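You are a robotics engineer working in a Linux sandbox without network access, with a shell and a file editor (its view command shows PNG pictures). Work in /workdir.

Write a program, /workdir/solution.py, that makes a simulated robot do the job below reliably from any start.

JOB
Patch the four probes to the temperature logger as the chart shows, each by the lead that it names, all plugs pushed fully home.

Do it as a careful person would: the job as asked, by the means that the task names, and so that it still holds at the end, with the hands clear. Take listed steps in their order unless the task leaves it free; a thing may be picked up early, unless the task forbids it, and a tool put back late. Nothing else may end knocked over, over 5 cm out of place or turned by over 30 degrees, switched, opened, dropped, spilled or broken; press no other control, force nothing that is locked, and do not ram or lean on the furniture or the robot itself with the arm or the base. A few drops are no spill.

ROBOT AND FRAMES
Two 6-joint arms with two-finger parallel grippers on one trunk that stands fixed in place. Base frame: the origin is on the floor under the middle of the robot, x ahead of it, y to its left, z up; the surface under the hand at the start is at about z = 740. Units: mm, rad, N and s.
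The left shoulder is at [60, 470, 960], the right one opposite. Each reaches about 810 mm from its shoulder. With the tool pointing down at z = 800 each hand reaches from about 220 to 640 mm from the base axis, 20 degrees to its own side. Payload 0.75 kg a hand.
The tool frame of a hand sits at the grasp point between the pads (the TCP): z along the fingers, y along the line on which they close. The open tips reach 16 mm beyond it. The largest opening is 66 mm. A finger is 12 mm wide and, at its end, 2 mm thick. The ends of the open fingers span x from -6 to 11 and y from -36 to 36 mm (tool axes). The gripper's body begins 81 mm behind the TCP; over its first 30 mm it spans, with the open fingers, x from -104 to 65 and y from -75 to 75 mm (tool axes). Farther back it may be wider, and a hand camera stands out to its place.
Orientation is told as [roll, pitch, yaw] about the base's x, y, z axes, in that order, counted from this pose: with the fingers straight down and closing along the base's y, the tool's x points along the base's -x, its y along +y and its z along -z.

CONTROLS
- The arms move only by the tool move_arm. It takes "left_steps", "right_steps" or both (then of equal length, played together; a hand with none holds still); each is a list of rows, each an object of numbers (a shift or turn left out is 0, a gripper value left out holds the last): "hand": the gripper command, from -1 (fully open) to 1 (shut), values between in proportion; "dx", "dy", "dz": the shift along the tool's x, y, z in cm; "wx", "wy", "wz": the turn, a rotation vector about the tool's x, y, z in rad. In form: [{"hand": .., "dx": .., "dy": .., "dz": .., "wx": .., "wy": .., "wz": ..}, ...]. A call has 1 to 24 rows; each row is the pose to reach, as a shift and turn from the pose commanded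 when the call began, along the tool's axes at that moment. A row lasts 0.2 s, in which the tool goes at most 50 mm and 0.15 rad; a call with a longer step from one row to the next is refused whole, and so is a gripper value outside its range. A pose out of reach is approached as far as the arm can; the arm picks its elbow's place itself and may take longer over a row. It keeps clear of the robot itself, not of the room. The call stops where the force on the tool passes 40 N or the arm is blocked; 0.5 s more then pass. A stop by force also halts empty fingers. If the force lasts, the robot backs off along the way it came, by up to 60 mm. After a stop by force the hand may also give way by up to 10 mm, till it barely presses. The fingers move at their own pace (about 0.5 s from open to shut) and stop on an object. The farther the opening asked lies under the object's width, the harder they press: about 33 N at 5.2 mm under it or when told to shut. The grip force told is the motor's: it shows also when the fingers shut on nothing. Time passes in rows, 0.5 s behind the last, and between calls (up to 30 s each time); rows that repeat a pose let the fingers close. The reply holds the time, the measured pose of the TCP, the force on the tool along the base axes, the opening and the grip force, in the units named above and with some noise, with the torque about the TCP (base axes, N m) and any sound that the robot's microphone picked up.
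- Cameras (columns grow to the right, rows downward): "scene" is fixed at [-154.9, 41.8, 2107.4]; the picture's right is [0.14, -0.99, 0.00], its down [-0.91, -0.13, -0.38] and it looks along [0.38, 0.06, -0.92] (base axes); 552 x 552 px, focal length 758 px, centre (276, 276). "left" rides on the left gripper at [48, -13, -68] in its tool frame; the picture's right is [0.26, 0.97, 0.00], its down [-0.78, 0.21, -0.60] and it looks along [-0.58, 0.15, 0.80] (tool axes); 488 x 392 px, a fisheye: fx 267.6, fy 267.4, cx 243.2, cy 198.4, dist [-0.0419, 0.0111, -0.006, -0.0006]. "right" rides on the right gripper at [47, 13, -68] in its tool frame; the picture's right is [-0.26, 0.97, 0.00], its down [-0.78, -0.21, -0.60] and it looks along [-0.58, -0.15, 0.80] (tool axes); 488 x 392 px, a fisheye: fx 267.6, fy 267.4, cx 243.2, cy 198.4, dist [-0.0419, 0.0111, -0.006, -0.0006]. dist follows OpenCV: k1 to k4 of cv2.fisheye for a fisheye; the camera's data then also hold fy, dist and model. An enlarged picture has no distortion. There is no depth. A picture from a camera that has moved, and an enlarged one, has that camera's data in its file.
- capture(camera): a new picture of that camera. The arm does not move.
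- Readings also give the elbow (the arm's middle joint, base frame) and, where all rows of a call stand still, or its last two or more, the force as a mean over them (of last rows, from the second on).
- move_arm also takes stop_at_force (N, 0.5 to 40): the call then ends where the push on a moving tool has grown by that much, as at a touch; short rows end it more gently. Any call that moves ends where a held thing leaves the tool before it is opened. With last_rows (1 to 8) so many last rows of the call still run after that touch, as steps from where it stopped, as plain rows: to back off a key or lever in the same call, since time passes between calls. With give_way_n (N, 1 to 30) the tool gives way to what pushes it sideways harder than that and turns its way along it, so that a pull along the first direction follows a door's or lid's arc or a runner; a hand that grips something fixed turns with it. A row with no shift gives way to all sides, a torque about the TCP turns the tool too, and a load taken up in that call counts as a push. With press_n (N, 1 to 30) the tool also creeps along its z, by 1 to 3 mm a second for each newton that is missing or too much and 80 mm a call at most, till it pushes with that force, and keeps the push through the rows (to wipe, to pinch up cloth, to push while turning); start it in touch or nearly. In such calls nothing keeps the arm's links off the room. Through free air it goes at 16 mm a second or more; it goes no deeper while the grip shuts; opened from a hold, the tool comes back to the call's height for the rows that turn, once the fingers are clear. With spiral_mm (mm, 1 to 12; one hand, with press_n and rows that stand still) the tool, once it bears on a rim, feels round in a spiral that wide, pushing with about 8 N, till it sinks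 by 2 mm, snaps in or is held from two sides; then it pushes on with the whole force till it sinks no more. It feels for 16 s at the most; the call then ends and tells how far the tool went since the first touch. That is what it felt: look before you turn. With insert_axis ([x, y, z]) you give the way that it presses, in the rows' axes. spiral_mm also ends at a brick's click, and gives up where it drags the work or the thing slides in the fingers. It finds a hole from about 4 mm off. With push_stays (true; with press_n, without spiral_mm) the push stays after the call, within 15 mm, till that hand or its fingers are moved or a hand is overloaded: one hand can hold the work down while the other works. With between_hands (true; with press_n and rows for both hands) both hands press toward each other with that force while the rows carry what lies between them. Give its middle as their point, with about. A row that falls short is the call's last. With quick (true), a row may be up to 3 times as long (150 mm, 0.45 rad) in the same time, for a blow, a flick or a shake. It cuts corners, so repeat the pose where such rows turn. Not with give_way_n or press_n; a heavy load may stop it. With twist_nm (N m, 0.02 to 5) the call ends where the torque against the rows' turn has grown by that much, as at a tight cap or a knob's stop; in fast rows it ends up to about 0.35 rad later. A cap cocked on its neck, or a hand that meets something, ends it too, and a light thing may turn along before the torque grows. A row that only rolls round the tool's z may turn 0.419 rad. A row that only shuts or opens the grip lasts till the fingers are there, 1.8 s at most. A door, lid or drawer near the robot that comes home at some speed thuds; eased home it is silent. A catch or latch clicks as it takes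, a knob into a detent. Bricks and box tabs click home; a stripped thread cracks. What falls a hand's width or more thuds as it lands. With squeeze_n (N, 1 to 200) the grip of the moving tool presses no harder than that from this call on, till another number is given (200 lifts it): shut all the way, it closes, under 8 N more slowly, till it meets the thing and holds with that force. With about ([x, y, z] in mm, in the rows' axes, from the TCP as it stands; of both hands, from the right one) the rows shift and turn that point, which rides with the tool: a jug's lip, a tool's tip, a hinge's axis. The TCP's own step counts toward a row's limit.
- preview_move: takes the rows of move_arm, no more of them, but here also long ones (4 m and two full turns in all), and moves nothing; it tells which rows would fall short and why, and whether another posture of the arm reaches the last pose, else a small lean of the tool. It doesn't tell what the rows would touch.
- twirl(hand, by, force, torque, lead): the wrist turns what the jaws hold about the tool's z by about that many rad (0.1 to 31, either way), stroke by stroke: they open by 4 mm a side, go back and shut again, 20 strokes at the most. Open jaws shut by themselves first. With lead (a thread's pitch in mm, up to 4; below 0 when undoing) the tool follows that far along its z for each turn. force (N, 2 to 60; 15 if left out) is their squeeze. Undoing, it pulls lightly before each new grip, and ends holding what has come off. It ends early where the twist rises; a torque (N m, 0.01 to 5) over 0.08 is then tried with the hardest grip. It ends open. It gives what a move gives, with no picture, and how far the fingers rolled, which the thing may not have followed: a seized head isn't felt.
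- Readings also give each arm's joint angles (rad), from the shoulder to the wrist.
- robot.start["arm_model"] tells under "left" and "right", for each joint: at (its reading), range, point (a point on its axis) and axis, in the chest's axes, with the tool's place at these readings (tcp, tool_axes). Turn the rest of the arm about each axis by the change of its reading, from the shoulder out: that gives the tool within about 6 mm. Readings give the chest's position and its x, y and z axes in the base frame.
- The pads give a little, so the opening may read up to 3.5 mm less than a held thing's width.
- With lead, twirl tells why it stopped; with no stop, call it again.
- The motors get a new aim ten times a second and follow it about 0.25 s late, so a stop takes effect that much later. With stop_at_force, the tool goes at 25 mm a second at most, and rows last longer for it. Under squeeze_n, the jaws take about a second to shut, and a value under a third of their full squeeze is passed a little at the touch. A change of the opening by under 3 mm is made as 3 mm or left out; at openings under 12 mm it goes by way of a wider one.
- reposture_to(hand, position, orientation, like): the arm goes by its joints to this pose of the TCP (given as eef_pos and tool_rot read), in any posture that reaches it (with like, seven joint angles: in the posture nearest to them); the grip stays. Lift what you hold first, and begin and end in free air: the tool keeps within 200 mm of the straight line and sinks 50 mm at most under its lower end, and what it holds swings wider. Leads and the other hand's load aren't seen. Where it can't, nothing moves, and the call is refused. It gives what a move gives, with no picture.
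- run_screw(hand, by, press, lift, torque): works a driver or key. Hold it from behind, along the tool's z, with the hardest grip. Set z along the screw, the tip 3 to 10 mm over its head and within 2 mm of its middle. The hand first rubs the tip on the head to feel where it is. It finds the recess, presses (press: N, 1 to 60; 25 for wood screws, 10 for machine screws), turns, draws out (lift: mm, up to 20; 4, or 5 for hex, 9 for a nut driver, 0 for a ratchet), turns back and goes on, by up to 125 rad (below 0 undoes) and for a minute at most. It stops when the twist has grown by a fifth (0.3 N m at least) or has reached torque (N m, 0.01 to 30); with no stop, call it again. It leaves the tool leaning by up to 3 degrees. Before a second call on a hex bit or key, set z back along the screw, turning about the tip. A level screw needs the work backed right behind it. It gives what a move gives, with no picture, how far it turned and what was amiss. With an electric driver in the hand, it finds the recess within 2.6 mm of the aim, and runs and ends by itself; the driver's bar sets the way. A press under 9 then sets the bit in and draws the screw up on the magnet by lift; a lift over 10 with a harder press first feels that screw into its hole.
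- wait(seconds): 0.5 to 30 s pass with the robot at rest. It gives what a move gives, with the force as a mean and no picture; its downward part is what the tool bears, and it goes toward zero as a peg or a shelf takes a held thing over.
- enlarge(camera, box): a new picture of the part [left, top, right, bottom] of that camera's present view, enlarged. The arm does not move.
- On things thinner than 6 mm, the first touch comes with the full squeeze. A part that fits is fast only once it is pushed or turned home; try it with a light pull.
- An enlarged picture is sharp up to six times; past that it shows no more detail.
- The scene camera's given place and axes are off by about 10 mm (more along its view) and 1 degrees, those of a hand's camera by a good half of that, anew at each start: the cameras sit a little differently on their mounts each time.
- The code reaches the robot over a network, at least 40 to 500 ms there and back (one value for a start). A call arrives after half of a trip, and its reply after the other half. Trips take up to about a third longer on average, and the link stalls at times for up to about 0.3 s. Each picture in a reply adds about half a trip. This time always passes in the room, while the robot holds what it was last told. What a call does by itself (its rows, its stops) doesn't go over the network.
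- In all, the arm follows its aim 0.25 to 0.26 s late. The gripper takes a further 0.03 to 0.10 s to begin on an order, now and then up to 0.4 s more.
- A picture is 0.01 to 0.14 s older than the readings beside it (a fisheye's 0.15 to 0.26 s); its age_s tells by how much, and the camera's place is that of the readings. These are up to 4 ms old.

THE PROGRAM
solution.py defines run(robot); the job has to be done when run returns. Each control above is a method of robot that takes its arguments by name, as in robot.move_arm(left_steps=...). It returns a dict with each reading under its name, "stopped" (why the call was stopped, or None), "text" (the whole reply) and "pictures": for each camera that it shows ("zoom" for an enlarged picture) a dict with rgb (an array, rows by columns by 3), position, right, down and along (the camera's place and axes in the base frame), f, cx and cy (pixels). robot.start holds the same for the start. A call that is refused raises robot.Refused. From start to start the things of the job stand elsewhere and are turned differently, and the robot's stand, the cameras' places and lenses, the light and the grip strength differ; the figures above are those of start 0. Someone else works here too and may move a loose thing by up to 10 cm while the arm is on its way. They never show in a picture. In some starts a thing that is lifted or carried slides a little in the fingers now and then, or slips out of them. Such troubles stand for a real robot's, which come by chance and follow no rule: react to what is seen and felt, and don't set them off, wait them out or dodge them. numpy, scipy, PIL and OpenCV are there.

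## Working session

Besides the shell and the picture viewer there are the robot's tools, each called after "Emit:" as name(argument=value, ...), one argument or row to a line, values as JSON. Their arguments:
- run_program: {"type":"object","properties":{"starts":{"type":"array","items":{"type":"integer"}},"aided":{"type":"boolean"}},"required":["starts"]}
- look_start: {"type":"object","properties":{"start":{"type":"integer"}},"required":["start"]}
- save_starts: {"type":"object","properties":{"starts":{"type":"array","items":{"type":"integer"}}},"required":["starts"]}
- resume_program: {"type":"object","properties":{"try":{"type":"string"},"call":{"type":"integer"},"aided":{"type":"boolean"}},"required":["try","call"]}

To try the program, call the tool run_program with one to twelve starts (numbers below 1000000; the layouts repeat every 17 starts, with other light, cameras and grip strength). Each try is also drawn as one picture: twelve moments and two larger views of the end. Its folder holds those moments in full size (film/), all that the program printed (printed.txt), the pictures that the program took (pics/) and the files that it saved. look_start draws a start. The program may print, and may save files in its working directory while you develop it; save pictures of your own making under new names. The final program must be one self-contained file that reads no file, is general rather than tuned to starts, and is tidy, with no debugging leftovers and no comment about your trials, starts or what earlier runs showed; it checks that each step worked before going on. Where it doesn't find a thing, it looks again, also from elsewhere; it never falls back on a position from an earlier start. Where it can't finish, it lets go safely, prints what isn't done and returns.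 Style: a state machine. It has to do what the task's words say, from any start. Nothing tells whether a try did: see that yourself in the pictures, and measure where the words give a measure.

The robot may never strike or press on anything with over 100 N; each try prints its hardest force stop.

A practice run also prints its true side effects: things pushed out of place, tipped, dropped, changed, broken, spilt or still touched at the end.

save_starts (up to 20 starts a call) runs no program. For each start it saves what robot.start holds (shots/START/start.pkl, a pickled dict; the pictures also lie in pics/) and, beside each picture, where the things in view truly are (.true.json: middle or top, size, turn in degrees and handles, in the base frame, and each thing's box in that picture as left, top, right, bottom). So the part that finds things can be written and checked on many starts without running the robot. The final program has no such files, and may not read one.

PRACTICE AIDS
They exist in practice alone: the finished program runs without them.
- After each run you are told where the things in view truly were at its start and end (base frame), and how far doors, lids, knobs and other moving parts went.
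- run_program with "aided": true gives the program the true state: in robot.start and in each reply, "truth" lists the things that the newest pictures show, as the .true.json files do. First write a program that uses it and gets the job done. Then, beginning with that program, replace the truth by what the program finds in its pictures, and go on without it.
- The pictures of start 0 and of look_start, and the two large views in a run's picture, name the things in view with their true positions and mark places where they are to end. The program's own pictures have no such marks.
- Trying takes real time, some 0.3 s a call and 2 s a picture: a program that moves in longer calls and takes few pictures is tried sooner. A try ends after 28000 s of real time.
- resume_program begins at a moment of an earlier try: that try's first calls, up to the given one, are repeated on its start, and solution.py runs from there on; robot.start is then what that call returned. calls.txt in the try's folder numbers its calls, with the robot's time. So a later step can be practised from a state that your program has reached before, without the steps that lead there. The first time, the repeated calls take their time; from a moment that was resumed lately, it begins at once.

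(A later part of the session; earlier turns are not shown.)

```bash
cd /workdir && cat src/e_vision.py src/f_chart.py; cat dev/core.py dev/build.py dev/exp7.py dev/pushes.py; ls runs
```

```text
# --------------------------------------------------------------------------- finding things in pictures

def in_sight(view, points, margin=1.0):
    """Which points lie in a hand camera's picture and are not hidden by its fingers."""
    to_tool = inv(view.tool)
    hidden = behind_fingers(apply(to_tool, points), apply(to_tool, view.eye), view.gap, margin)
    return view.holds(view.project(points)) & ~hidden


def pixel_scale(view, point):
    """Pixels to a millimetre at a point."""
    return view.focal[0] / max((point - view.eye) @ view.pose[:3, 2], 1.0)


def table_tint(view, boxes):
    """Gains for red, green and blue that turn the table in a picture middle grey; None if it hardly shows."""
    height, width = view.rgb.shape[:2]
    pixels = grid(np.arange(6, width, 12), np.arange(6, height, 12))
    rays = view.rays(pixels)
    points = view.eye + rays * (TABLE_Z - view.eye[2]) / np.minimum(rays[:, 2:], -1e-3)
    bare = in_sight(view, points, 3) & (points[:, 0] > 230) & (points[:, 0] < 600) & (np.abs(points[:, 1] - 30) < 550)
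    for box in boxes:
        bare &= ~box.hides(points, view.eye)
    if bare.sum() < 80:
        return None
    colours = sample(view.rgb, pixels[bare]) + 1
    return 150 / np.median(colours[colours.sum(1) >= np.percentile(colours.sum(1), 40)], 0)


def fit_fingers(view):
    """Where the fingers truly are, as seen by a camera that sits a little off on its mount."""
    image, outline = 100 * np.log(smooth(view.rgb, 0.7) + 30), finger_outline(view.gap)
    steps = np.arange(-13.5, 13.6, 1.5)
    _, start = best_shift(view, image, outline, view.tool, grid(steps, steps, steps) @ view.tool[:3, :3].T, 5)
    return fit_outline(view, image, lambda pose: outline, view.tool, view.pose, [0.007] * 3 + [6] * 3,
                       (12, 8, 5, 3, 2, 1.5), start)


def find_socket_row(view, pale):
    """A first guess at a box's pose: four rings in a row, at the sockets' height."""
    cell = 1.5
    xs, ys = np.arange(340, 680, cell), np.arange(-450, 600, cell)
    centres = grid(xs, ys, [TABLE_Z + SOCKET_Z])
    shown = view.holds(view.project(centres), 8)
    pixels = view.project(centres[shown])
    left, up = (view.project(centres[shown] + axis) - pixels for axis in (Y, Z))
    image = np.log(smooth(view.rgb.mean(-1), 0.8) + 20)

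    def circle(radius):
        spots = [pixels + radius * (np.cos(a) * left + np.sin(a) * up) for a in np.arange(8) * np.pi / 4]
        return np.array([map_coordinates(image, spot.T[::-1], order=1, mode="nearest") for spot in spots])

    hole, bright, rim = circle(0.8).mean(0), circle(6.3), circle(9.9)
    likeness = np.zeros(len(centres), np.float32)
    likeness[shown] = np.maximum(np.sort(bright, 0)[1] - hole, 0) * np.maximum(np.median(bright - rim, 0), 0)
    likeness[shown] *= (np.median(circle(14), 0) > np.log(20 + 66)) == pale
    likeness = cv2.dilate(likeness.reshape(len(xs), len(ys)), np.ones((3, 3))) ** 0.25
    best = -1.0, None
    for yaw, scale in grid(np.radians(np.arange(-30, 30.1, 1.5)), np.arange(0.92, 1.09, 0.02)):
        steps = [np.rint(scale * apply(turn(yaw * Z), socket_place(k))[:2] / cell).astype(int) for k in range(4)]
        total = sum(np.roll(likeness, -step, (0, 1)) for step in steps)
        if total.max() > best[0]:
            middle = view.eye + (centres[total.argmax()] - view.eye) / scale
            best = total.max(), frame(middle) @ turn(yaw * Z)
    return best[1]


def fit_sockets(view, guess, pale, spread, reach, indices=range(4)):
    """Refine a box's pose by its rings."""
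    outline = np.concatenate([socket_outline(index, pale) for index in indices])
    image = 100 * np.log(smooth(view.rgb, 0.8) + 30)
    pivot = guess @ frame(np.mean([socket_place(index) for index in indices], 0))
    reaches = np.r_[np.geomspace(max(reach * pixel_scale(view, pivot[:3, 3]), 2), 1.5, 5), 1.5]
    return fit_outline(view, image, lambda pose: outline[in_sight(view, apply(pose, outline[:, 0]))],
                       guess, pivot, spread, reaches)


def fit_ring_past_plug(view, box, pale, index, plug, span):
    """Shift a box, by up to span (mm) across the line of sight, by what shows of one ring past a plug."""
    outline, image = socket_outline(index, pale), 100 * np.log(smooth(view.rgb, 0.8) + 30)
    centre, eye = apply(box, socket_place(index)), apply(inv(plug), view.eye)

    def outline_at(pose):
        points = apply(pose, outline[:, 0])
        local = apply(inv(plug), points)
        covered = behind_plug(local, eye, 0.4) | behind_rod(local, eye, (15, 25.4), (2.9, 2.9))
        return outline[in_sight(view, points, 0.5) & ~covered]

    sight, scale, start = unit(centre - view.eye), pixel_scale(view, centre), None
    across = unit(np.cross(Z, sight))
    axes = np.stack([across, np.cross(sight, across), sight], 1)
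    if len(outline_at(box)) >= 8:
        steps = np.arange(-span, span + 0.1, 0.5)
        start = best_shift(view, image, outline_at(box), box, grid(steps, steps, [0]) @ axes.T, 0.5 * scale)[1]
    return fit_outline(view, image, outline_at, box, frame(centre, axes), [1e-3] * 3 + [span, span, 0.3],
                       (4, 3, 2, 2), start)


def shown_outline(view, colour, pose):
    outline = plug_outline(apply(inv(pose), view.eye), colour)
    return outline[in_sight(view, apply(pose, outline[:, 0]), -0.5)]


def fit_plug(view, colour, guess, spread, reach, rough=None):
    """Refine a plug's pose; reach (mm) is how far its edges may lie from where they are expected.

    rough holds poses and shifts in the base frame, the best of which is taken to begin with.
    """
    image, scale, start = 16 * np.sqrt(smooth(view.rgb, 0.9) + 8), pixel_scale(view, guess[:3, 3]), None
    if rough:
        tries = [(shown_outline(view, colour, pose)[::2], pose) for pose in rough[0]]
        tries = [best_shift(view, image, outline, pose, rough[1], scale) for outline, pose in tries if len(outline)]
        start = max(tries, key=lambda tried: tried[0], default=(0, None))[1]
    reaches = np.r_[np.geomspace(max(reach * scale, 3), 2, 6), 2]
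    return fit_outline(view, image, lambda pose: shown_outline(view, colour, pose), guess, guess, spread, reaches, start)


def fit_lying_plug(view, colour, guess, span, depth):
    """A plug that is within span (mm) of a guess in the picture and within depth along the line of sight."""
    sight = unit(guess[:3, 3] - view.eye)
    across = unit(np.cross(sight, guess[:3, 0]))
    steps = np.arange(-span, span + 0.1, 1.25)
    shifts = grid(steps, steps, [-depth, 0, depth]) @ np.array([across, np.cross(sight, across), sight])
    poses = [guess @ turn(yaw * Z) for yaw in (-0.16, -0.08, 0, 0.08, 0.16)]
    return fit_plug(view, colour, guess, [0.06, 0.06, 0.3] + [10] * 3, 2, (poses, shifts))


def fit_held_plug(view, colour, held, loose):
    """A plug between the pads; if loose, it may have slid or turned there since it was last seen."""
    guess = view.tool @ held
    if not loose:
        return fit_plug(view, colour, guess, [0.03, 0.08, 0.02, 2, 0.6, 2], 1.5)
    shifts = grid(np.arange(-11, 11.1, 1.1), [0], np.arange(-6.6, 6.7, 1.1)) @ guess[:3, :3].T
    poses = [guess @ turn(pitch * Y) for pitch in np.arange(-0.48, 0.49, 0.08)]
    return fit_plug(view, colour, guess, [0.1, 0.3, 0.04, 6, 1, 6], 1.5, (poses, shifts))


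def colour_share(view, colour, pose):
    """How much of a plug's top, where it is in sight, has its lead's colour."""
    points = apply(pose, grid(np.arange(-13, 14, 2), np.arange(-4, 5, 2), [PLUG_HALF[2]]))
    points = points[in_sight(view, points)]
    if len(points) < 15:
        return 0.0
    return colour_masks(sample(view.rgb, view.project(points))[None])[colour].mean()


def disc(radius):
    return cv2.getStructuringElement(cv2.MORPH_ELLIPSE, (2 * radius + 1,) * 2)


def colour_masks(rgb):
    """For each lead's colour, where a white-balanced picture shows it."""
    rgb = smooth(rgb, 0.6)
    chroma = rgb[..., 0] - rgb[..., 1] + 1j * (rgb[..., 1] - rgb[..., 2])
    vivid = np.abs(chroma) / np.minimum(12 + 0.18 * rgb.max(-1), 30)
    return {name: (vivid > look.vivid) & (np.abs(np.angle(chroma * np.exp(-1j * np.radians(look.hue)))) < 0.45)
            for name, look in COLOURS.items()}


Sighting = namedtuple("Sighting", "pose score")


class TableMap:
    """Pictures laid flat on the table, a millimetre to a cell: rows run along x, columns along y."""

    def __init__(self, views, low, high, height, boxes, border=18):
        self.corner = np.array([*low, height], float)
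        xs, ys = np.arange(low[0], high[0]), np.arange(low[1], high[1])
        points = grid(xs, ys, [height])
        rgb = np.full((len(points), 3), 150, np.float32)
        covered = np.zeros(len(points), np.uint8)
        for view in views:
            pixels = view.project(points)
            seen = view.holds(pixels)
            covered |= seen
            for box in boxes:
                seen &= ~box.hides(points, view.eye, -12)
            blur = 0.3 * pixel_scale(view, points[len(points) // 2 + len(ys) // 2])
            rgb[seen] = sample(smooth(view.rgb, blur), pixels[seen])
        self.rgb = rgb.reshape(len(xs), len(ys), 3)
        self.masks = colour_masks(self.rgb)
        self.inland = cv2.erode(covered.reshape(len(xs), len(ys)), disc(border), borderValue=0) > 0

    def points(self, mask):
        return self.corner + np.pad(np.argwhere(mask), ((0, 0), (0, 1)))

    def plugs(self, colour):
        """What looks like plugs of a colour, the best first."""
        mask = cv2.morphologyEx(self.masks[colour].astype(np.float32), cv2.MORPH_CLOSE, disc(5))
        dark = np.clip((90 - self.rgb.max(-1)) / 40, 0, 1)
        solid = cv2.blur(mask, (13, 13)) > 0.7
        count, labels = cv2.connectedComponents(cv2.dilate(solid.astype(np.uint8), np.ones((9, 9))))
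        sightings = []
        for label in range(1, count):
            cells = np.argwhere(labels == label)
            if len(cells) > 2500 or not self.inland[tuple(cells.mean(0).astype(int))]:
                continue
            low = np.maximum(cells.min(0) - 48, 0)
            window = tuple(slice(a, b) for a, b in zip(low, cells.max(0) + 49))
            best = 0.0, None
            for yaw in np.arange(0, 2 * np.pi, np.pi / 24):
                shape, boot = plug_stencils(yaw)
                scores = cv2.filter2D(mask[window], -1, shape) + cv2.filter2D(dark[window], -1, boot)
                scores *= labels[window] == label
                if scores.max() > best[0]:
                    cell = low + np.unravel_index(scores.argmax(), scores.shape)
                    best = scores.max(), frame(self.corner + [*cell, 0]) @ turn(yaw * Z)
            if best[0] > 0.6:
                sightings.append(Sighting(best[1], best[0]))
        return sorted(sightings, key=lambda sighting: -sighting.score)

    def lies_over(self, upper, lower):
        """Whether one colour's cord cuts another's in two, and so crosses over it."""
        def pieces(mask):
            _, _, stats, _ = cv2.connectedComponentsWithStats(mask.astype(np.uint8))
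            return np.sum(stats[1:, cv2.CC_STAT_AREA] > 40)

        under = cv2.dilate(self.masks[lower].astype(np.uint8), np.ones((2, 2)))
        over = cv2.dilate(self.masks[upper].astype(np.uint8), np.ones((5, 5)))
        bridge = over & cv2.dilate(under, np.ones((31, 31)))
        _, labels = cv2.connectedComponents(under | bridge)
        return any(pieces(under & (labels == label)) > 1 for label in np.unique(labels[under > 0]))


def plug_stencils(yaw):
    """Weights for a lead's colour and for black round a plug that points along yaw."""
    cells = np.arange(-46, 47)
    x, y = apply(turn(-yaw * Z), grid(cells, cells, [0]))[:, :2].T

    def patch(back, front, inner, outer):
        inside = (x >= back) & (x <= front) & (np.abs(y) >= inner) & (np.abs(y) <= outer)
        return (inside / inside.sum()).reshape(len(cells), -1).astype(np.float32)

    shape = (patch(-14.5, 14.5, 0, 2.5) / 4 + patch(-14.5, 14.5, 3.5, 6.5) * 3 / 4 - 0.6 * patch(-15, 15, 11, 15) - 0.3 * patch(18, 24, 0, 7)
             - 0.3 * patch(-24, -18, 0, 7) + 0.5 * (patch(-44, -27, 0, 7) - patch(27, 44, 0, 7)))
    return shape, 0.15 * (patch(-24, -17, 0, 3) - patch(17, 24, 0, 3))
# --------------------------------------------------------------------------- reading the chart

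def word_shape(rgb):
    """The lettering in an upright patch, cut to its bounds and scaled to a common size."""
    grey = smooth(rgb.mean(-1), 0.7)
    light_ink = np.mean(grey) > np.median(grey)
    ink = cv2.morphologyEx(grey, cv2.MORPH_TOPHAT if light_ink else cv2.MORPH_BLACKHAT, disc(len(grey) // 5))
    ink = np.clip(ink / max(np.percentile(ink, 97), 1e-3), 0, 1)
    rows = np.flatnonzero(np.mean(ink > 0.5, 1) > 0.3 * np.mean(ink > 0.5, 1).max())
    if len(rows) < 4:
        return np.zeros(16 * 72)
    runs = np.split(rows, np.flatnonzero(np.diff(rows) > 3) + 1)
    rows = max(runs, key=len)
    ink = ink[rows[0]:rows[-1] + 1]
    columns = np.flatnonzero(np.mean(ink > 0.5, 0) > 0.08)
    shape = smooth(cv2.resize(ink[:, columns[0]:columns[-1] + 1], (72, 16), interpolation=cv2.INTER_AREA), 1.2)
    return unit(shape.ravel() - shape.mean())


def label_shape(view, socket):
    """The lettering above a socket."""
    spots = grid([0], np.arange(27, -27, -0.3), np.arange(36, 16, -0.3)).reshape(180, -1, 3).swapaxes(0, 1)
    return word_shape(sample(view.rgb, view.project(apply(socket, spots))))


def find_chart_rows(view):
    """The colours of the chart's bars from the top down, and the map from (along a bar, row) to pixels."""
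    paper = view.rgb.reshape(-1, 3)
    paper = np.median(paper[paper.sum(1) >= np.percentile(paper.sum(1), 85)], 0)
    ahead = view.eye + 500 * view.rays(np.array(view.rgb.shape[1::-1]) / 2)
    up, right = view.project([ahead + Z, ahead - Y]) - view.project(ahead)
    candidates = []
    for colour, mask in colour_masks(view.rgb * (190 / paper)).items():
        count, labels, stats, _ = cv2.connectedComponentsWithStats(mask.astype(np.uint8))
        bars = []
        for label in sorted(range(1, count), key=lambda k: -stats[k, cv2.CC_STAT_AREA])[:5]:
            pixels = np.argwhere(labels == label)[:, ::-1].astype(float)
            if len(pixels) > 60:
                axis = np.linalg.eigh(np.cov(pixels.T))[1][:, 1]
                along = (pixels - pixels.mean(0)) @ axis * np.sign(axis @ right)
                ends = np.outer([along.min(), along.max()], axis * np.sign(axis @ right))
                bars.append((colour, pixels.mean(0) + ends))
        candidates.append(bars)
    lattice, best = grid(range(4), (0, 1))[:, ::-1].astype(np.float32), (0.03, None)
    for bars in product(*candidates):
        bars = sorted(bars, key=lambda bar: -bar[1].mean(0) @ up)
        ends = np.concatenate([bar[1] for bar in bars]).astype(np.float32)
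        warp = cv2.findHomography(lattice, ends)[0]
        if warp is not None:
            miss = np.abs(cv2.perspectiveTransform(lattice[None], warp)[0] - ends).max() / norm(ends[1] - ends[0])
            if miss < best[0]:
                best = miss, ([bar[0] for bar in bars], warp)
    return best[1]


def on_chart(warp, alongs, rows):
    spots = np.stack(np.meshgrid(alongs, rows), -1).astype(np.float32)
    return cv2.perspectiveTransform(spots, warp)


def read_chart(view, labels):
    """For each colour, its socket on the probe box and on the logger; None where that is not plain.

    labels holds the shapes of the four labels of each box, the probe box's first.
    """
    rows = find_chart_rows(view)
    if rows is None:
        return None
    colours, warp = rows
    columns = []
    for shapes, alongs in zip(labels, (np.arange(-1.09, -0.04, 0.005), np.arange(1.02, 1.58, 0.005))):
        words = [word_shape(sample(view.rgb, on_chart(warp, alongs, row + np.arange(-0.5, 0.3, 0.015))))
                 for row in range(4)]
        likeness = np.array(words) @ np.transpose(shapes)
        ranking = sorted(permutations(range(4)), key=lambda order: -likeness[range(4), order].sum())
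        best, second = (likeness[range(4), order] for order in ranking[:2])
        if np.sort(best)[1] < 0.75 or best.sum() - second.sum() < 0.05:
            return None
        columns.append(ranking[0])
    return dict(zip(colours, zip(*columns)))
import glob, sys, os, pickle
sys.path.insert(0,'/workdir/dev')
for _f in ['/workdir/src/_head.py']+sorted(glob.glob('/workdir/src/[a-y]_*.py')):
    exec(compile(open(_f).read(),_f,'exec'))
from logger import load, rgb
from mont import mont
np.set_printoptions(precision=3,suppress=True,linewidth=170)
def read_pose(r,h): return frame(r[h+'_eef_pos'], Rotation.from_euler('xyz', r[h+'_tool_rot']).as_matrix() @ np.diag([-1.,1,-1]))
def draw(view, pose, outline, found=None, im=None, k=1):
    if im is None: im=cv2.resize(view.rgb[:,:,::-1].clip(0,255).astype(np.uint8),None,fx=k,fy=k,interpolation=cv2.INTER_CUBIC)
    px=view.project(apply(pose,outline[:,0]))
    for i,q in enumerate(px):
        if abs(q).max()<5000: cv2.circle(im,tuple((((q+0.5)*k-0.5)*16).astype(int)),10,(0,255,0) if found is None or found[i] else (255,0,255),-1,cv2.LINE_AA,4)
    return im
class Fake:
    def __init__(s,start): s.start=start
def arms_of(start): r=Fake(start); return Arm(r,'left'),Arm(r,'right')
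def shot(k): return pickle.load(open(f'/workdir/shots/{k}/start.pkl','rb'))
def views(run,balance=True):
    """zoom views of a run, with the noted camera fixes"""
    log=load(run); arms={a.name:a for a in arms_of(log[0][3])}; out=[]
    for n,name,tag,d in log:
        if name=='note' and tag=='fix':
            arms[d[0]].fix=d[1]
            if len(d)>3: arms[d[0]].balance=d[3]
    for n,name,kw,r in log:
        if name=='enlarge' and kw['camera'] in arms:
            a=arms[kw['camera']]; v=View(r['pictures']['zoom'],a.fix); v.tool=v.pose@inv(a.mount@a.fix); v.gap=r['state'][a.name+'_finger_gap']; v.n=n; v.arm=a; v.state=r['state']
            if balance: v.rgb=v.rgb*a.balance.astype(np.float32)
            out.append(v)
    return out
import gzip,re
exec(compile(re.sub(r'^ *(log|note)\(.*\n','',open('/workdir/src/z_run.py').read(),flags=re.M),'z_run','exec'))
class _U(pickle.Unpickler):
    def persistent_load(s,p): return None if p=='robot' else globals()[p[4:]]
def job_at(path):
    with gzip.open(path,'rb') as f: return _U(f).load()
def view_of(entry,arm,boxes=True):
    n,name,kw,r=entry
    v=View(rgb(r['pictures']['zoom']),arm.fix); v.tool=v.pose@inv(arm.mount@arm.fix); v.gap=r['state'][arm.name+'_finger_gap']; v.n=n; v.state=r['state']
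    t=table_tint(v,arm.boxes.values()); v.rgb=v.rgb*(arm.balance if t is None else t).astype(np.float32); return v
def seated_cases(runs):
    out=[]
    for d in runs:
        lg={e[0]:e for e in load(d,False) if e[1]=='enlarge'}
        for f in sorted(glob.glob(d+'/states/*_release.pkl'),key=lambda s:int(s.split('/')[-1].split('_')[0])):
            n=int(f.split('/')[-1].split('_')[0]); job=job_at(f); e=job.end
            out.append((d[5:],n,e,view_of(lg[n],e.arm)))
    return out
import glob, sys, re
# build.py [final] [extra.py] [state.pkl]: solution.py = src parts (+ experiment); with "final" the logger is left out
args=sys.argv[1:]
parts=['/workdir/src/_head.py']+sorted(glob.glob('/workdir/src/[a-z]_*.py'))+[a for a in args if a.endswith('.py')]
text='\n\n'.join(open(f).read() for f in parts)
if 'final' in args:
    text=re.sub(r'^ *(log|note)\(.*\n','',text,flags=re.M)
else:
    import os
    resume=next((os.path.abspath(a) for a in args if a.endswith('.pkl')),None)
    text+=f'\n\nRESUME={resume!r}'+open('/workdir/dev/tail.py').read()
open('/workdir/solution.py','w').write(text)
compile(text,'solution.py','exec')
def measure(job,end,tag):
    arm=end.arm
    view=arm.look(np.r_[apply(end.socket, grid([0],[-PITCH,PITCH],[0])),[apply(end.plug,-PIN_TIP)]],14)
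    near=[i for i in range(4) if abs(i-end.index)==1]
    plug=fit_held_plug(view,end.colour,end.held@turn(end.twist*X),False).pose
    img=100*np.log(smooth(view.rgb,0.8)+30); eye=apply(inv(plug),view.eye)
    outline=np.concatenate([socket_outline(i,end.pale) for i in near+[end.index]])
    def at(pose):
        p=apply(pose,outline[:,0]); l=apply(inv(plug),p)
        return outline[in_sight(view,p,0.5)&~(behind_plug(l,eye,.4)|behind_rod(l,eye,(15,25.4),(2.9,2.9)))]
    steps=np.arange(-6,6.1,1.)
    _,start=best_shift(view,img,at(end.box),end.box,grid(steps,steps,steps),0.8*pixel_scale(view,end.socket[:3,3]))
    f=fit_outline(view,img,at,end.box,end.socket,[.03]*3+[6]*3,(5,4,3,2,1.5,1.5),start)
    s=f.pose@frame(socket_place(end.index)); rel=inv(s)@plug
    log('  see',tag,'tip',apply(rel,PIN_TIP),'pitch,yaw',np.degrees([-rel[2,0],rel[1,0]]),'box moved',apply(inv(end.socket),s[:3,3]),np.degrees(rotvec(inv(end.socket)@s)),'fig',grip_figures(inv(view.tool)@plug)*[1,1,57.3],f.found.mean())

def trial(job,end,pitch,yaw,fy,fz,recentre=True,look=False):
    arm=end.arm
    tilt=frame(PIN_TIP)@turn(np.radians([0,pitch,yaw]))@frame(-PIN_TIP)
    job.see_socket(end,True)
    for standoff in (6,3,3,3,3):
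        arm.creep(before(end.socket,standoff,end.roll)@tilt@inv(end.held),apply(end.held,PIN_TIP))
        tip=job.see_socket(end,False)
        if tip[0]>-5.5 and norm(tip[1:])<1.0: break
    axes,point=end.socket[:3,:3],apply(end.held,PIN_TIP); axis=axes[:,0]
    start,rest=arm.pose,arm.angles(arm.aim)-arm.lag-arm.angles(arm.pose)
    side=np.zeros(2)
    def now(): return apply(inv(end.socket)@end.plug,PIN_TIP)
    def press(reach,force,sf=(0,0)):
        base=frame(axes@(np.r_[reach,side]-tip))@start
        wanted=arm.angles(base); travel=wanted-arm.angles(frame(-3*axis)@base)
        lead=0.8*DEAD_BAND*np.clip(travel/0.002,-1,1)*np.sign(force)
        return arm.shift_aim(wanted+rest+lead+arm.yielding(axes@np.r_[force,sf],point)-arm.angles(arm.aim),4)
    res=None; depth=tip[0]
    for force in (1,3,6,8,10,12,14,16,18,20,22,24,26,28,30):
        r=press(min(max(depth,0)+3,PIN_LENGTH),force,(fy,fz) if force>=6 else (0,0)); depth=now()[0]
        if recentre and force==6: side=now()[1:]
        log('  press',force,now(),arm.force,r.get('heard'),r['stopped'] and 'STOP')
        if 'snap' in str(r.get('heard')): res=force; break
        if r['stopped']: break
        if look and force in (3,12,20): measure(job,end,force)
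    print((pitch,yaw,fy,fz,recentre),'->',res,end='; '); log('RESULT',pitch,yaw,fy,fz,recentre,'->',res)
    if r['stopped']: rest=np.zeros(6)
    press(depth,0)
    if look: measure(job,end,'rest')
    for force in (-2,-5,-8,-11,-14,-17,-20,-24,-28):
        r=press(now()[0]-2,force)
        log('  pull',force,now(),arm.force,r.get('heard'))
        if now()[0]<5: break
    press(-8,0); press(-12,0)

def resumed(job):
    end=job.end
    end.arm.go(frame(-8*end.socket[:3,0])@end.arm.aim,step=4)
    trial(job,end,0,0,0,0,False,True)
    for v in ((0,0,0,0),(3,0,0,0),(-3,0,0,0),(0,3,0,0),(0,-3,0,0),(0,0,4,0),(0,0,-4,0),(0,0,0,3),(0,0,0,-3),(0,0,0,0)):
        trial(job,end,*v)
import sys,re,glob
for run in sys.argv[1:]:
  for d in sorted(glob.glob(f'/workdir/runs/{run}_*')):
    L=open(d+'/debug.txt').read().split('\n'); print(d[-10:],[l[l.find('fingers'):] for l in L if '] fingers' in l])
    for i,l in enumerate(L):
        if 'PUSH' in l:
            j=i+1; snap=None; f=None
            while j<len(L) and re.search(r'\] (press|held|ring)',L[j]) :
                if 'press' in L[j]:
                    m=re.search(r'press \S+ (\S+)',L[j]); 
                    if m.group(1)!='0': f=m.group(1)
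                    if 'snap' in L[j]: snap=m.group(1)
                j+=1
            pre=next(x for x in L[i::-1] if '] held' in x); post=[x for x in L[i:j] if '] held' in x]; ring=[x for x in L[i:j] if '] ring' in x]
            fig=lambda s: re.findall(r'\[[^\]]*\]',s)[2]
            seat=next((x.split()[-1] for x in L[j:j+5] if 'seated' in x),'')
            w=l.split(); print('  ',w[0],w[3][:3],w[7],w[10][:3],'max',f,'snap',snap,fig(pre),post and fig(post[-1]),ring and ring[-1][ring[-1].find('tip'):ring[-1].find(' F')],seat[:5])
002_start7
003_start0
004_start0
005_start0
005_start1
005_start2
005_start3
005_start4
005_start5
005_start6
005_start7
005_start8
006_start10
006_start11
006_start12
006_start13
006_start14
006_start15
006_start16
006_start9
007_start0
008_start0
009_start0
010_start0
011_start0
011_start11
012_start1
012_start10
012_start12
012_start13
012_start2
012_start3
012_start4
012_start5
012_start6
012_start7
012_start8
012_start9
013_start3
014_start3
015_start3
016_start0
016_start11
016_start3
016_start5
017_start5
```

```bash
cd /workdir && cat dev/tail.py dev/logger.py; python3 dev/pushes.py 016; grep -n "SETBACK" runs/016_start*/debug.txt | awk '{$1="";print}' | cut -c1-150 | uniq -c | head -70
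```

```text
import sys, os, pickle, json, time; sys.path.insert(0,'/workdir/dev')
from logger import Logged
np.set_printoptions(precision=3,suppress=True,linewidth=170)
_run=run
_out=open('debug.txt','w')
def log(*a): print(f'[{_rb.n}]',*[round(float(x),2) if isinstance(x,(float,np.floating)) else x.round(1) if isinstance(x,np.ndarray) else x for x in a],file=_out,flush=True)
def note(tag,data): _rb.note(tag,data)
class _P(pickle.Pickler):
    def persistent_id(s,o):
        if o is _rb: return 'robot'
        if isinstance(o,type) and globals().get(o.__name__) is o and o.__module__==__name__: return 'cls:'+o.__name__
class _U(pickle.Unpickler):
    def persistent_load(s,p): return _rb if p=='robot' else globals()[p[4:]]
def _wrap(name):
    fn=getattr(Job,name)
    def state(self):
        import gzip
        os.makedirs('states',exist_ok=True)
        keep={m:m.rgb for m in self.maps.values()}
        for m in keep: m.rgb=m.rgb.clip(0,255).astype(np.uint8)[:1,:1]
        with gzip.open(f'states/{_rb.n}_{name}.pkl','wb',1) as f: _P(f).dump(self)
        for m in keep: m.rgb=keep[m]
        return fn(self)
    setattr(Job,name,state)
if 'Job' in globals():
    for _s in State:
        if _s.name!='DONE': _wrap(_s.name.lower())
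def load_job(path):
    import gzip
    with gzip.open(path,'rb') as f: return _U(f).load()
def run(robot):
    global _rb
    _rb=Logged(robot)
    if RESUME:
        job=load_job(RESUME); n,name=os.path.basename(RESUME)[:-4].split('_',1); _rb.n=int(n)
        if 'resumed' in globals(): return resumed(job)
        return job.run(State[name.upper()])
    _run(_rb)
import pickle, cv2, numpy as np, glob
class Logged:
    """dev-only wrapper: records every call and reply"""
    def __init__(self, robot):
        self._r = robot; self.Refused = robot.Refused; self.start = robot.start
        self.f = open('log.pkl', 'wb'); self.n = 0; self._dump('start', {}, robot.start)
    def _dump(self, name, kw, r):
        r = dict(r); r['pictures'] = {c: {k: v for k, v in p.items() if k != 'rgb'} for c, p in r.get('pictures', {}).items()}
        pickle.dump((self.n, name, kw, r), self.f); self.f.flush()
    def note(self, tag, data):
        pickle.dump((self.n, 'note', tag, data), self.f); self.f.flush()
    def __getattr__(self, name):
        fn = getattr(self._r, name)
        def call(**kw):
            r = fn(**kw); self.n += 1; self._dump(name, kw, r); return r
        return call
def load(run, images=True):
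    """entries (n, name, kw, reply); pictures get 'file' (and 'rgb'); picture replies get the last readings under 'state'"""
    if not run.startswith('/') and not run.startswith('runs'): run = glob.glob(f'/workdir/runs/{run}_*')[0]
    out = []
    with open(f'{run}/log.pkl', 'rb') as f:
        while True:
            try: out.append(pickle.load(f))
            except (EOFError, pickle.UnpicklingError): break
    files = sorted(glob.glob(f'{run}/pics/*.png'), key=lambda s: int(s.split('/')[-1].split('_')[0]))
    state = None
    for n, name, kw, r in out:
        if name == 'note': continue
        if 'left_eef_pos' in r: state = r
        else: r['state'] = state
        for c, p in r['pictures'].items():
            k = next((i for i, f in enumerate(files) if f.endswith(f'_{c}.png')), None)
            if k is None: continue
            p['file'] = files.pop(k)
            if images: p['rgb'] = cv2.imread(p['file'])[:, :, ::-1].copy()
    return out
def rgb(p):
    if 'rgb' not in p: return dict(p, rgb=cv2.imread(p['file'])[:, :, ::-1].copy())
    return p
016_start0 ['fingers left 0.99 [ 38.9 -10.9 -62.1]', 'fingers right 0.87 [ 44.    7.4 -70.8]', 'fingers right 1.0 [ 43.9   7.5 -70.8]']
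   [122] blu 4 log max 30 snap None [-1.9  3.7 15.7] [-1.5  3.6 18.4] tip [ 8.7 -0.3 -3.3] [-0.3  2.9 -0.1] 
   [143] blu 4 log max 30 snap 30 [-1.5  3.8 18.2] [-1.2  3.6 20.6] tip [12.3 -0.6 -2.3] [-0.8  2.9  0.5] 11.37
   [219] gre 4 pro max 14 snap 14 [-2.7  2.9 16. ] [-2.6  2.7 17.1] tip [10.9  0.2 -1.5] [0.5 1.7 0.2] 9.91
   [261] gre 2 log max 22 snap None [ 1.3  3.  15.1] [ 1.5  2.8 16.9] tip [ 9.5 -0.6 -3. ] [-0.5  2.3  0.6] 
   [311] gre 2 log max 22 snap None [ 1.3  2.8 13.4] [ 1.5  3.  13.5] tip [3.5 3.2 2.7] [0.  0.5 1.1] 
   [334] gre 2 log max 22 snap None [ 1.4  2.8 13.4] [ 1.7  2.5 14.9] tip [11.2 -0.7 -3.5] [-0.2  1.6 -0.4] 
   [353] gre 2 log max 22 snap None [ 1.2  2.6 13.4] [ 1.6  2.5 14.9] tip [11.2 -0.1 -3.4] [-0.4  1.7 -0.1] 
   [395] gre 2 log max 22 snap None [ 1.3  2.6 13.5] [ 1.7  2.4 15.9] tip [10.8 -0.7 -3.1] [-0.3  2.3  0.3] 
   [447] red 2 pro max 18 snap 18 [-0.8  4.4 15.5] [-0.5  4.1 17.5] tip [10.6  0.1 -1.4] [-0.   2.2 -0.5] 9.93
   [495] red 1 log max 22 snap None [-0.9  4.1 16.5] [-0.6  4.3 16.3] tip [ 2.5  2.  -2.9] [-0.5  0.6 -0.3] 
   [514] red 1 log max 18 snap 18 [-0.6  4.2 16.4] [-0.4  4.1 17.2] tip [12.1 -0.1 -2.5] [ 0.2  0.9 -0.1] 10.59
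   [573] yel 1 pro max 30 snap None [-0.7  1.9 20.9] [-1.   1.4 19.4] tip [ 3.3 -1.2  1.9] [ 0.5 -0.8 -1.4] 
   [594] yel 1 pro max 30 snap None [-0.7  3.5 14.3] [-0.5  3.6 14. ] tip [ 8.3 -0.8 -0.6] [ 0.6  0.  -1.3] 
   [625] yel 1 pro max 10 snap None [-0.5  2.5 16.6] [-0.3  2.7 16.8] tip [ 2.2 -4.5  1.1] [-0.3 -0.3 -0.7] 
   [644] yel 1 pro max 22 snap 22 [-0.5  3.  15.6] [-0.3  2.8 16.7] tip [10.5  0.  -1.9] [-0.   1.1 -0.3] 8.81
   [668] yel 3 log max 26 snap None [-2.5  4.1 13.7] [-2.6  3.8 15.6] tip [10.2 -0.5 -2.8] [-0.6  2.6  0.1] 
   [688] yel 3 log max 26 snap None [-2.5  4.  13. ] [-2.5  3.7 13.9] tip [10.3 -0.6 -3.1] [-0.4  1.6  0.2] 
   [708] yel 3 log max 18 snap 18 [-2.4  3.9 13.8] [-2.4  3.7 12.3] tip [14.4 -0.3 -2.7] [-0.  -0.8 -0.2] 11.15
   [745] blu 3 pro max 14 snap 14 [-0.2  2.9 16.2] [-0.1  2.4 17.3] tip [10.7 -0.1 -1.3] [-0.1  1.   0.2] 9.88
16_start11 ['fingers left 1.0 [ 49.3 -10.  -77.7]', 'fingers right 0.93 [ 54.8  17.  -66.6]']
   [87] yel 1 pro max 30 snap None [-1.1  1.9 17.7] [-1.3  1.6 19.3] tip [10.8  0.9 -2.2] [ 0.2  2.1 -0.1] 
   [152] blu 3 pro max 26 snap 26 [-5.6  1.  17.9] [-5.7  0.5 20.7] tip [12.9  1.3 -2.5] [-0.   3.1  0.3] 10.38
   [175] blu 4 log max 22 snap 22 [-1.3  2.6 19. ] [-1.1  2.3 21.2] tip [12.5 -0.7 -2.1] [0.1 2.4 0.2] 10.51
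   [242] gre 2 log max 22 snap 22 [ 0.6  3.  19.2] [ 1.1  3.  21.3] tip [12.1 -0.9 -1.8] [0.1 2.  0.1] 10.44
   [284] gre 4 pro max 26 snap 26 [-5.8  1.7 16.8] [-5.1  1.9 19.3] [] 
   [361] red 2 pro max 26 snap 26 [-1.1  2.4 14.7] [-0.8  2.1 17.1] tip [11.9  0.7 -2.8] [0.2 2.5 0. ] 10.21
   [442] red 1 log max 22 snap None [ 0.5  3.2 22. ] [ 0.9  3.3 23.6] tip [ 8.  -0.2 -0.9] [-0.6  1.6  1.2] 
   [461] red 1 log max 18 snap 18 [ 0.7  3.2 23.4] [ 0.6  3.  21.7] tip [12.2 -0.3 -1. ] [-0.2 -1.9 -0.1] 9.7
   [528] gre 4 pro max 26 snap 26 [-1.4  1.9 17.4] [-1.1  1.6 18.7] tip [12.3  0.9 -2.3] [-0.   1.1 -0.1] 10.14
   [583] yel 1 pro max 30 snap None [-2.3 -0.1 17.5] [13.4 -4.8 13.5] tip [ 4.6  0.9 -2.9] [ 0.1 -4.3  1.2] 
   [637] yel 1 pro max 30 snap None [-1.7  1.5 17.1] [-1.3  1.8 18.9] tip [ 9.4  0.1 -1.2] [ 0.3  2.  -0.2] 
   [669] yel 1 pro max 22 snap 22 [-2.1  1.2 23.1] [-1.9  1.  25.3] tip [12.5  0.6 -1.9] [0.2 2.  0.5] 10.56
   [723] yel 3 log max 22 snap 22 [-0.3  3.5 27. ] [ 0.1  3.5 28.7] tip [12.9 -0.6 -1.3] [-0.4  1.9  0. ] 10.69
016_start3 ['fingers left 1.0 [ 40.2 -15.5 -69.5]', 'fingers right 0.93 [ 40.7  10.8 -60.4]']
   [91] blu 3 pro max 18 snap 18 [ 0.4  3.4 16.2] [ 0.6  3.  17.8] tip [12.   0.4 -2.3] [-0.1  1.4 -0.2] 10.12
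   [112] blu 4 log max 14 snap 14 [-2.8  0.7 14.1] [-2.5  0.8 15. ] tip [9.7 0.5 0.2] [ 0.1  0.7 -0.3] 9.51
   [159] yel 1 pro max 30 snap 0 [-3.6  2.3 18.6] [-2.9  2.3 22.6] tip [12.3  0.4 -2.4] [ 0.   4.3 -0.5] 
   [181] yel 1 pro max 30 snap 30 [-3.3  2.1 21.9] [-2.5  2.  25.5] tip [12.   0.1 -2. ] [-0.1  3.6 -0.3] 10.18
   [211] yel 3 log max 18 snap 18 [-2.3  3.  17.9] [-2.3  2.6 19.5] tip [11.1 -0.4 -0.6] [-0.5  2.   0.1] 9.94
   [259] red 2 pro max 18 snap 18 [-3.9  2.7 18.5] [-3.9  2.4 19.8] tip [12.8  0.2 -2.4] [ 0.2  1.6 -0.4] 10.41
   [310] red 1 log max 18 snap 18 [-2.7  2.9 18.2] [-2.2  3.  16.8] tip [10.9  0.3  0. ] [-0.3 -1.2  0.1] 9.51
   [360] gre 4 pro max 22 snap 22 [-0.4  2.7 14. ] [ 0.3  2.5 17.2] tip [11.3  0.5 -2.8] [ 0.1  2.9 -0.1] 10.14
   [382] gre 2 log max 14 snap 14 [-3.7  4.  16.5] [-3.5  4.  17. ] tip [10.6 -0.4  0. ] [-0.4  0.8 -0.4] 9.77
016_start5 ['fingers left 1.0 [ 45.1  -9.2 -67.8]', 'fingers right 0.97 [ 40.7   8.8 -72. ]']
   [85] gre 4 pro max 22 snap 22 [-0.5  3.2 15.6] [-0.3  2.8 18.1] tip [11.6 -0.2 -2.4] [ 0.3  2.4 -0.1] 11.13
   [127] gre 2 log max 26 snap None [-1.3  2.2 17. ] [-1.2  1.9 18.5] tip [ 8.6 -0.9 -2.7] [-0.4  2.7 -0.4] 
   [149] gre 2 log max 22 snap 22 [-1.2  2.1 18.3] [-1.1  1.9 19.2] tip [12.1 -1.  -2.2] [-0.3  1.1  0. ] 10.21
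   [200] blu 3 pro max 22 snap 22 [-1.5  2.6 15. ] [-1.2  2.2 18.3] tip [11.7  0.1 -2.2] [ 0.1  3.  -0.1] 10.45
   [224] blu 4 log max 30 snap None [-2.1  2.8 13.1] [-1.8  2.4 15.7] tip [10.1 -0.8 -3.3] [-0.2  2.7 -0.6] 
   [246] blu 4 log max 30 snap None [-2.   2.5 15.1] [-1.5  2.4 17.8] tip [10.2 -0.4 -3.1] [-0.2  3.4 -0.4] 
   [268] blu 4 log max 30 snap None [-1.8  2.3 17.2] [-1.2  2.2 20.1] tip [ 9.8 -0.6 -3. ] [-0.4  3.5 -0.3] 
   [298] blu 4 log max 30 snap 0 [-1.5  2.2 20.1] [-1.2  2.  23. ] tip [12.5 -1.1 -3. ] [-0.1  2.9 -0.4] 
   [320] blu 4 log max 30 snap 30 [-1.5  2.  22.3] [-1.2  1.7 25.2] tip [12.2 -1.2 -3. ] [-0.1  3.6  0.1] 10.18
   [373] yel 1 pro max 26 snap 26 [-1.   3.2 15.8] [-1.   2.7 18.5] tip [11.6  0.1 -2. ] [ 0.2  2.7 -0.6] 10.57
   [420] yel 3 log max 30 snap None [-1.2  0.9 14.4] [-0.9  1.  16.9] tip [ 9.1 -0.5 -2.8] [-0.4  2.8  0.4] 
   [441] yel 3 log max 30 snap None [-1.   0.9 16.5] [-0.9  0.7 18.6] tip [ 9.4 -0.2 -2.8] [-0.5  3.1 -0. ] 
   [462] yel 3 log max 30 snap None [-0.6  1.1 18.8] [-1.   0.4 20.8] tip [ 9.7 -0.3 -2.3] [-0.3  2.5 -0.1] 
   [487] yel 3 log max 30 snap None [-0.9  0.6 20.5] [-1.1  0.3 22. ] tip [ 9.9 -0.2 -2.1] [-0.6  1.7 -0.2] 
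   [518] yel 3 log max 30 snap 30 [-0.8  0.6 22.2] [-0.8  0.3 23.2] tip [12.2 -0.4 -2.8] [-0.8  1.6  1.2] 9.74
      1  SETBACK the blue plug for socket 3 of the probe box has slipped out
      1  SETBACK the blue plug for socket 4 of the logger did not go home
      1  SETBACK the green plug for socket 2 of the logger did not go home
      1  SETBACK the green plug for socket 2 of the logger does not line up with its socket
      3  SETBACK the green plug for socket 2 of the logger did not go home
      1  SETBACK the green plug for socket 2 of the logger does not line up with its socket
      1  SETBACK the green plug for socket 2 of the logger did not go home
      1  SETBACK a move was stopped (stopped in row 6 (right hand): the force on the tool passed its limit at 40 N (the readings are from after the stop); the
      1  SETBACK the red plug for socket 1 of the logger does not line up with its socket
      1  SETBACK the red plug for socket 1 of the logger did not go home
      3  SETBACK the yellow plug for socket 1 of the probe box did not go home
      2  SETBACK the yellow plug for socket 3 of the logger did not go home
      1  SETBACK the yellow plug for socket 1 of the probe box did not go home
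      1  SETBACK a move was stopped (stopped in row 2 (left hand): the force on the tool passed its limit at 40 N (the readings are from after the stop); the 
      1  SETBACK the green plug for socket 4 of the probe box is not to be made out in the fingers
      1  SETBACK the fingers did not close on the red plug for socket 1 of the logger alone
      1  SETBACK the red plug for socket 1 of the logger does not line up with its socket
      1  SETBACK the red plug for socket 1 of the logger did not go home
      1  SETBACK the green plug for socket 4 of the probe box does not line up with its socket
      1  SETBACK the yellow plug for socket 3 of the logger has slipped out
      3  SETBACK the yellow plug for socket 1 of the probe box did not go home
      1  SETBACK the red plug for socket 1 of the logger does not line up with its socket
      1  SETBACK the green plug for socket 2 of the logger does not line up with its socket
      1  SETBACK the green plug for socket 2 of the logger did not go home
      4  SETBACK the blue plug for socket 4 of the logger did not go home
      4  SETBACK the yellow plug for socket 3 of the logger did not go home
     30  SETBACK a pose is out of reach
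```

```bash
cd /workdir && awk -F'[][]' '$2>=262 && $2<=322' runs/016_start0/debug.txt | cut -c1-190
```

```text
[262] press 3 1 [ 4.3 -0.3  0.8] [ -7.3 -10.    0.8] None None
[263] press 7.26 3 [ 6.  -0.6 -1.9] [-12.7 -14.9   0.8] None None
[264] press 8.96 6 [ 6.8 -1.1 -1.9] [-12.1  -9.2   0. ] None None
[265] press 9.83 10 [ 8.  -1.1 -2.1] [-21.1 -14.6  -0.8] None None
[266] press 10.0 14 [ 8.5 -1.4 -2. ] [-19.5  -7.8  -1.2] None None
[267] press 10.0 18 [ 9.5 -1.7 -1.9] [-23.9  -8.2  -0.4] None None
[268] press 10.0 22 [ 9.7 -0.6 -2.1] [7.2 9.7 2.2] None stopped in row 6 (right hand): the arm was blocked; the commanded pose is now the measured one
[269] held [ 1.1 -0.2 12.8] [ 1.5  2.8 16.9] 0.02 12.9 0.63 1.0
[269] ring [-0.3 -0.4 -0.5] 0.85 13 tip [ 9.5 -0.6 -3. ] [-0.5  2.3  0.6] F [7.2 9.7 2.2]
[269] SETBACK the green plug for socket 2 of the logger did not go home
[269] RECOVER the green plug for socket 2 of the logger
[270] LIFT None
[271] BRING None
[272] held [ 1.  -0.2 12.5] [ 1.4  3.1 16.2] 0.02 12.9 0.41 1.0
[273] ALIGN the green plug for socket 2 of the logger
[274] held [ 1.  -0.3 12.6] [ 1.4  3.  16.3] 0.01 12.9 0.54 1.0
[276] held [ 0.8 -0.3 12.9] [ 1.1  2.8 15.8] 0.02 12.9 0.52 1.0
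[276] ring [0.6 1.1 0.8] 0.94 47 tip [-19.9  -2.    2.7] [-0.3 -0.3  0.2] F [ -6.3 -10.5   1.7]
[278] held [ 1.  -0.2 12.7] [ 1.4  3.  16.2] 0.03 12.9 0.56 1.0
[278] ring [-0.4 -0.  -0.6] 0.85 34 tip [-8.1  1.7  4.1] [0.4 0.3 0. ] F [-2.9 -4.4  2. ]
[280] held [ 1.  -0.2 12.6] [ 1.5  3.  16.5] 0.03 12.9 0.59 1.0
[280] ring [-0.  -0.9 -0. ] 0.97 30 tip [-3.6  1.   0.7] [-0.3  0.3 -0.2] F [-5.2 -8.1  1. ]
[282] held [ 0.9 -0.2 12.8] [ 1.3  2.9 16. ] 0.03 12.9 0.71 1.0
[282] ring [-0.5 -0.1 -1.1] 0.74 47 tip [-5.3 -1.2 -9.2] [-0.4 -0.1  0.3] F [ 7.7 11.4 -3.6]
[284] held [ 0.9 -0.2 12.7] [ 1.3  2.9 16. ] 0.03 12.9 0.62 1.0
[284] ring [0.6 0.6 0.9] 0.86 42 tip [-5.8 -2.  -5. ] [-0.5  0.2 -0.1] F [ 0.3  1.3 -3.2]
[286] held [ 0.9 -0.2 12.8] [ 1.3  2.9 16.2] 0.03 12.9 0.6 1.0
[286] ring [ 0.2 -0.5  0.2] 0.94 35 tip [-4.6  0.4 -1.7] [-0.1  0.3 -0.2] F [ 0.3  1.4 -3.1]
[288] held [ 0.9 -0.2 12.7] [ 1.3  2.9 16.3] 0.03 12.9 0.61 1.0
[288] ring [-0.3 -0.6 -0.6] 0.97 33 tip [-3.8  0.3 -1.4] [-0.1  0.3 -0.1] F [ 0.1  0.2 -2.8]
[290] held [ 1.  -0.2 12.7] [ 1.4  2.9 16.3] 0.03 12.9 0.56 1.0
[290] ring [0.2 1.2 0.3] 0.94 31 tip [-3.  -1.1 -2.1] [ 0.  -0.1  0.2] F [ 7.4 10.5 -3.5]
[290] SETBACK the green plug for socket 2 of the logger does not line up with its socket
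[290] RECOVER the green plug for socket 2 of the logger
[291] LIFT None
[292] BRING None
[293] held [ 1.  -0.2 12.6] [ 1.4  3.  16.2] 0.02 12.9 0.41 1.0
[294] ALIGN the green plug for socket 2 of the logger
[295] held [ 1.1 -0.2 12.4] [ 1.6  3.1 16.4] 0.01 12.9 0.53 1.0
[297] held [ 0.8 -0.2 12.8] [ 1.2  2.8 15.9] 0.02 12.9 0.48 1.0
[297] ring [0.6 0.4 1. ] 0.89 45 tip [-19.5  -1.4   2.7] [-0.2 -0.4  0.1] F [-4.9 -7.6  0.9]
[299] held [ 0.9 -0.2 12.8] [ 1.3  2.9 16.1] 0.03 12.9 0.51 1.0
[299] ring [-0.6 -0.8 -1. ] 0.86 36 tip [-7.8  2.5  3.2] [ 0.2 -0.   0. ] F [ -7.6 -11.6   0.7]
[301] held [ 0.9 -0.2 12.7] [ 1.3  2.9 16.3] 0.02 12.9 0.57 1.0
[301] ring [ 0.1 -0.1  0.1] 0.85 33 tip [-4.1  1.8  1.2] [0.3 0.2 0. ] F [ -8.2 -11.    1. ]
[303] held [ 1.2 -0.1 12.9] [ 1.4  2.8 13.6] 0.02 12.9 0.61 1.0
[303] ring [-0.2  0.1 -0.3] 0.91 32 tip [-3.6  0.8  0.7] [ 0.1 -2.7  0. ] F [2.4 4.9 0.5]
[305] held [ 1.1 -0.2 13. ] [ 1.2  2.7 13. ] 0.01 12.9 0.66 1.0
[305] ring [ 0.1 -0.4 -0. ] 0.74 47 tip [-3.9 -1.2 -9.6] [-0.8 -0.4  0.2] F [ 8.7 13.1 -3.2]
[307] held [ 1.1 -0.2 12.9] [ 1.3  2.8 13.1] 0.02 12.9 0.66 1.0
[307] ring [ 0.1 -0.6  0.1] 0.73 41 tip [-5.3  1.5 -0.1] [-0.2  0.3  0.5] F [ 2.7  2.6 -3.8]
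[309] held [ 1.2 -0.1 12.9] [ 1.4  2.8 13.5] 0.02 12.9 0.63 1.0
[309] ring [-0.2 -0.  -0.3] 0.96 28 tip [-1.9  0.8  1.2] [0.3 0.4 0.3] F [ 9.  12.8 -3.2]
[311] held [ 1.1 -0.1 12.9] [ 1.3  2.8 13.4] 0.02 12.9 0.65 1.0
[311] ring [0.1 0.3 0.1] 0.83 36 tip [-5.2  1.   0.8] [-0.1 -0.   0.3] F [ 9.1 13.2 -3.4]
[311] PUSH the green plug for socket 2 of the logger
[312] press 3 1 [ 4.7  1.1 10.9] [ -9.1 -11.5   0.7] None None
[313] press 7.71 3 [ 5.   3.3 10. ] [-14.5 -13.9   1.2] None None
[314] press 8.02 6 [5.1 4.1 9.3] [-18.5 -14.6  -0.5] None None
[315] press 8.07 10 [5.1 3.9 9.3] [-21.3 -12.7  -0.8] None None
[316] press 8.07 14 [5.3 3.8 9.3] [-19.   -5.1   0.9] None None
[317] press 8.29 18 [5.4 3.6 9.4] [-17.    4.1   0.6] None None
[318] press 8.39 22 [3.7 3.2 2.6] [ 8.8 11.7 -2.1] None stopped in row 5 (right hand): the arm was blocked; the commanded pose is now the measured one
[319] held [ 1.3 -0.1 12.7] [ 1.5  3.  13.5] 0.02 12.9 0.64 1.0
[319] ring [-1.6 -1.1 -2. ] 0.75 8 tip [3.5 3.2 2.7] [0.  0.5 1.1] F [ 8.8 11.7 -2.1]
[319] SETBACK the green plug for socket 2 of the logger did not go home
[319] RECOVER the green plug for socket 2 of the logger
[320] LIFT None
[321] BRING None
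[322] held [ 1.2 -0.2 12.8] [ 1.4  2.9 13.3] 0.02 12.9 0.44 1.0
```

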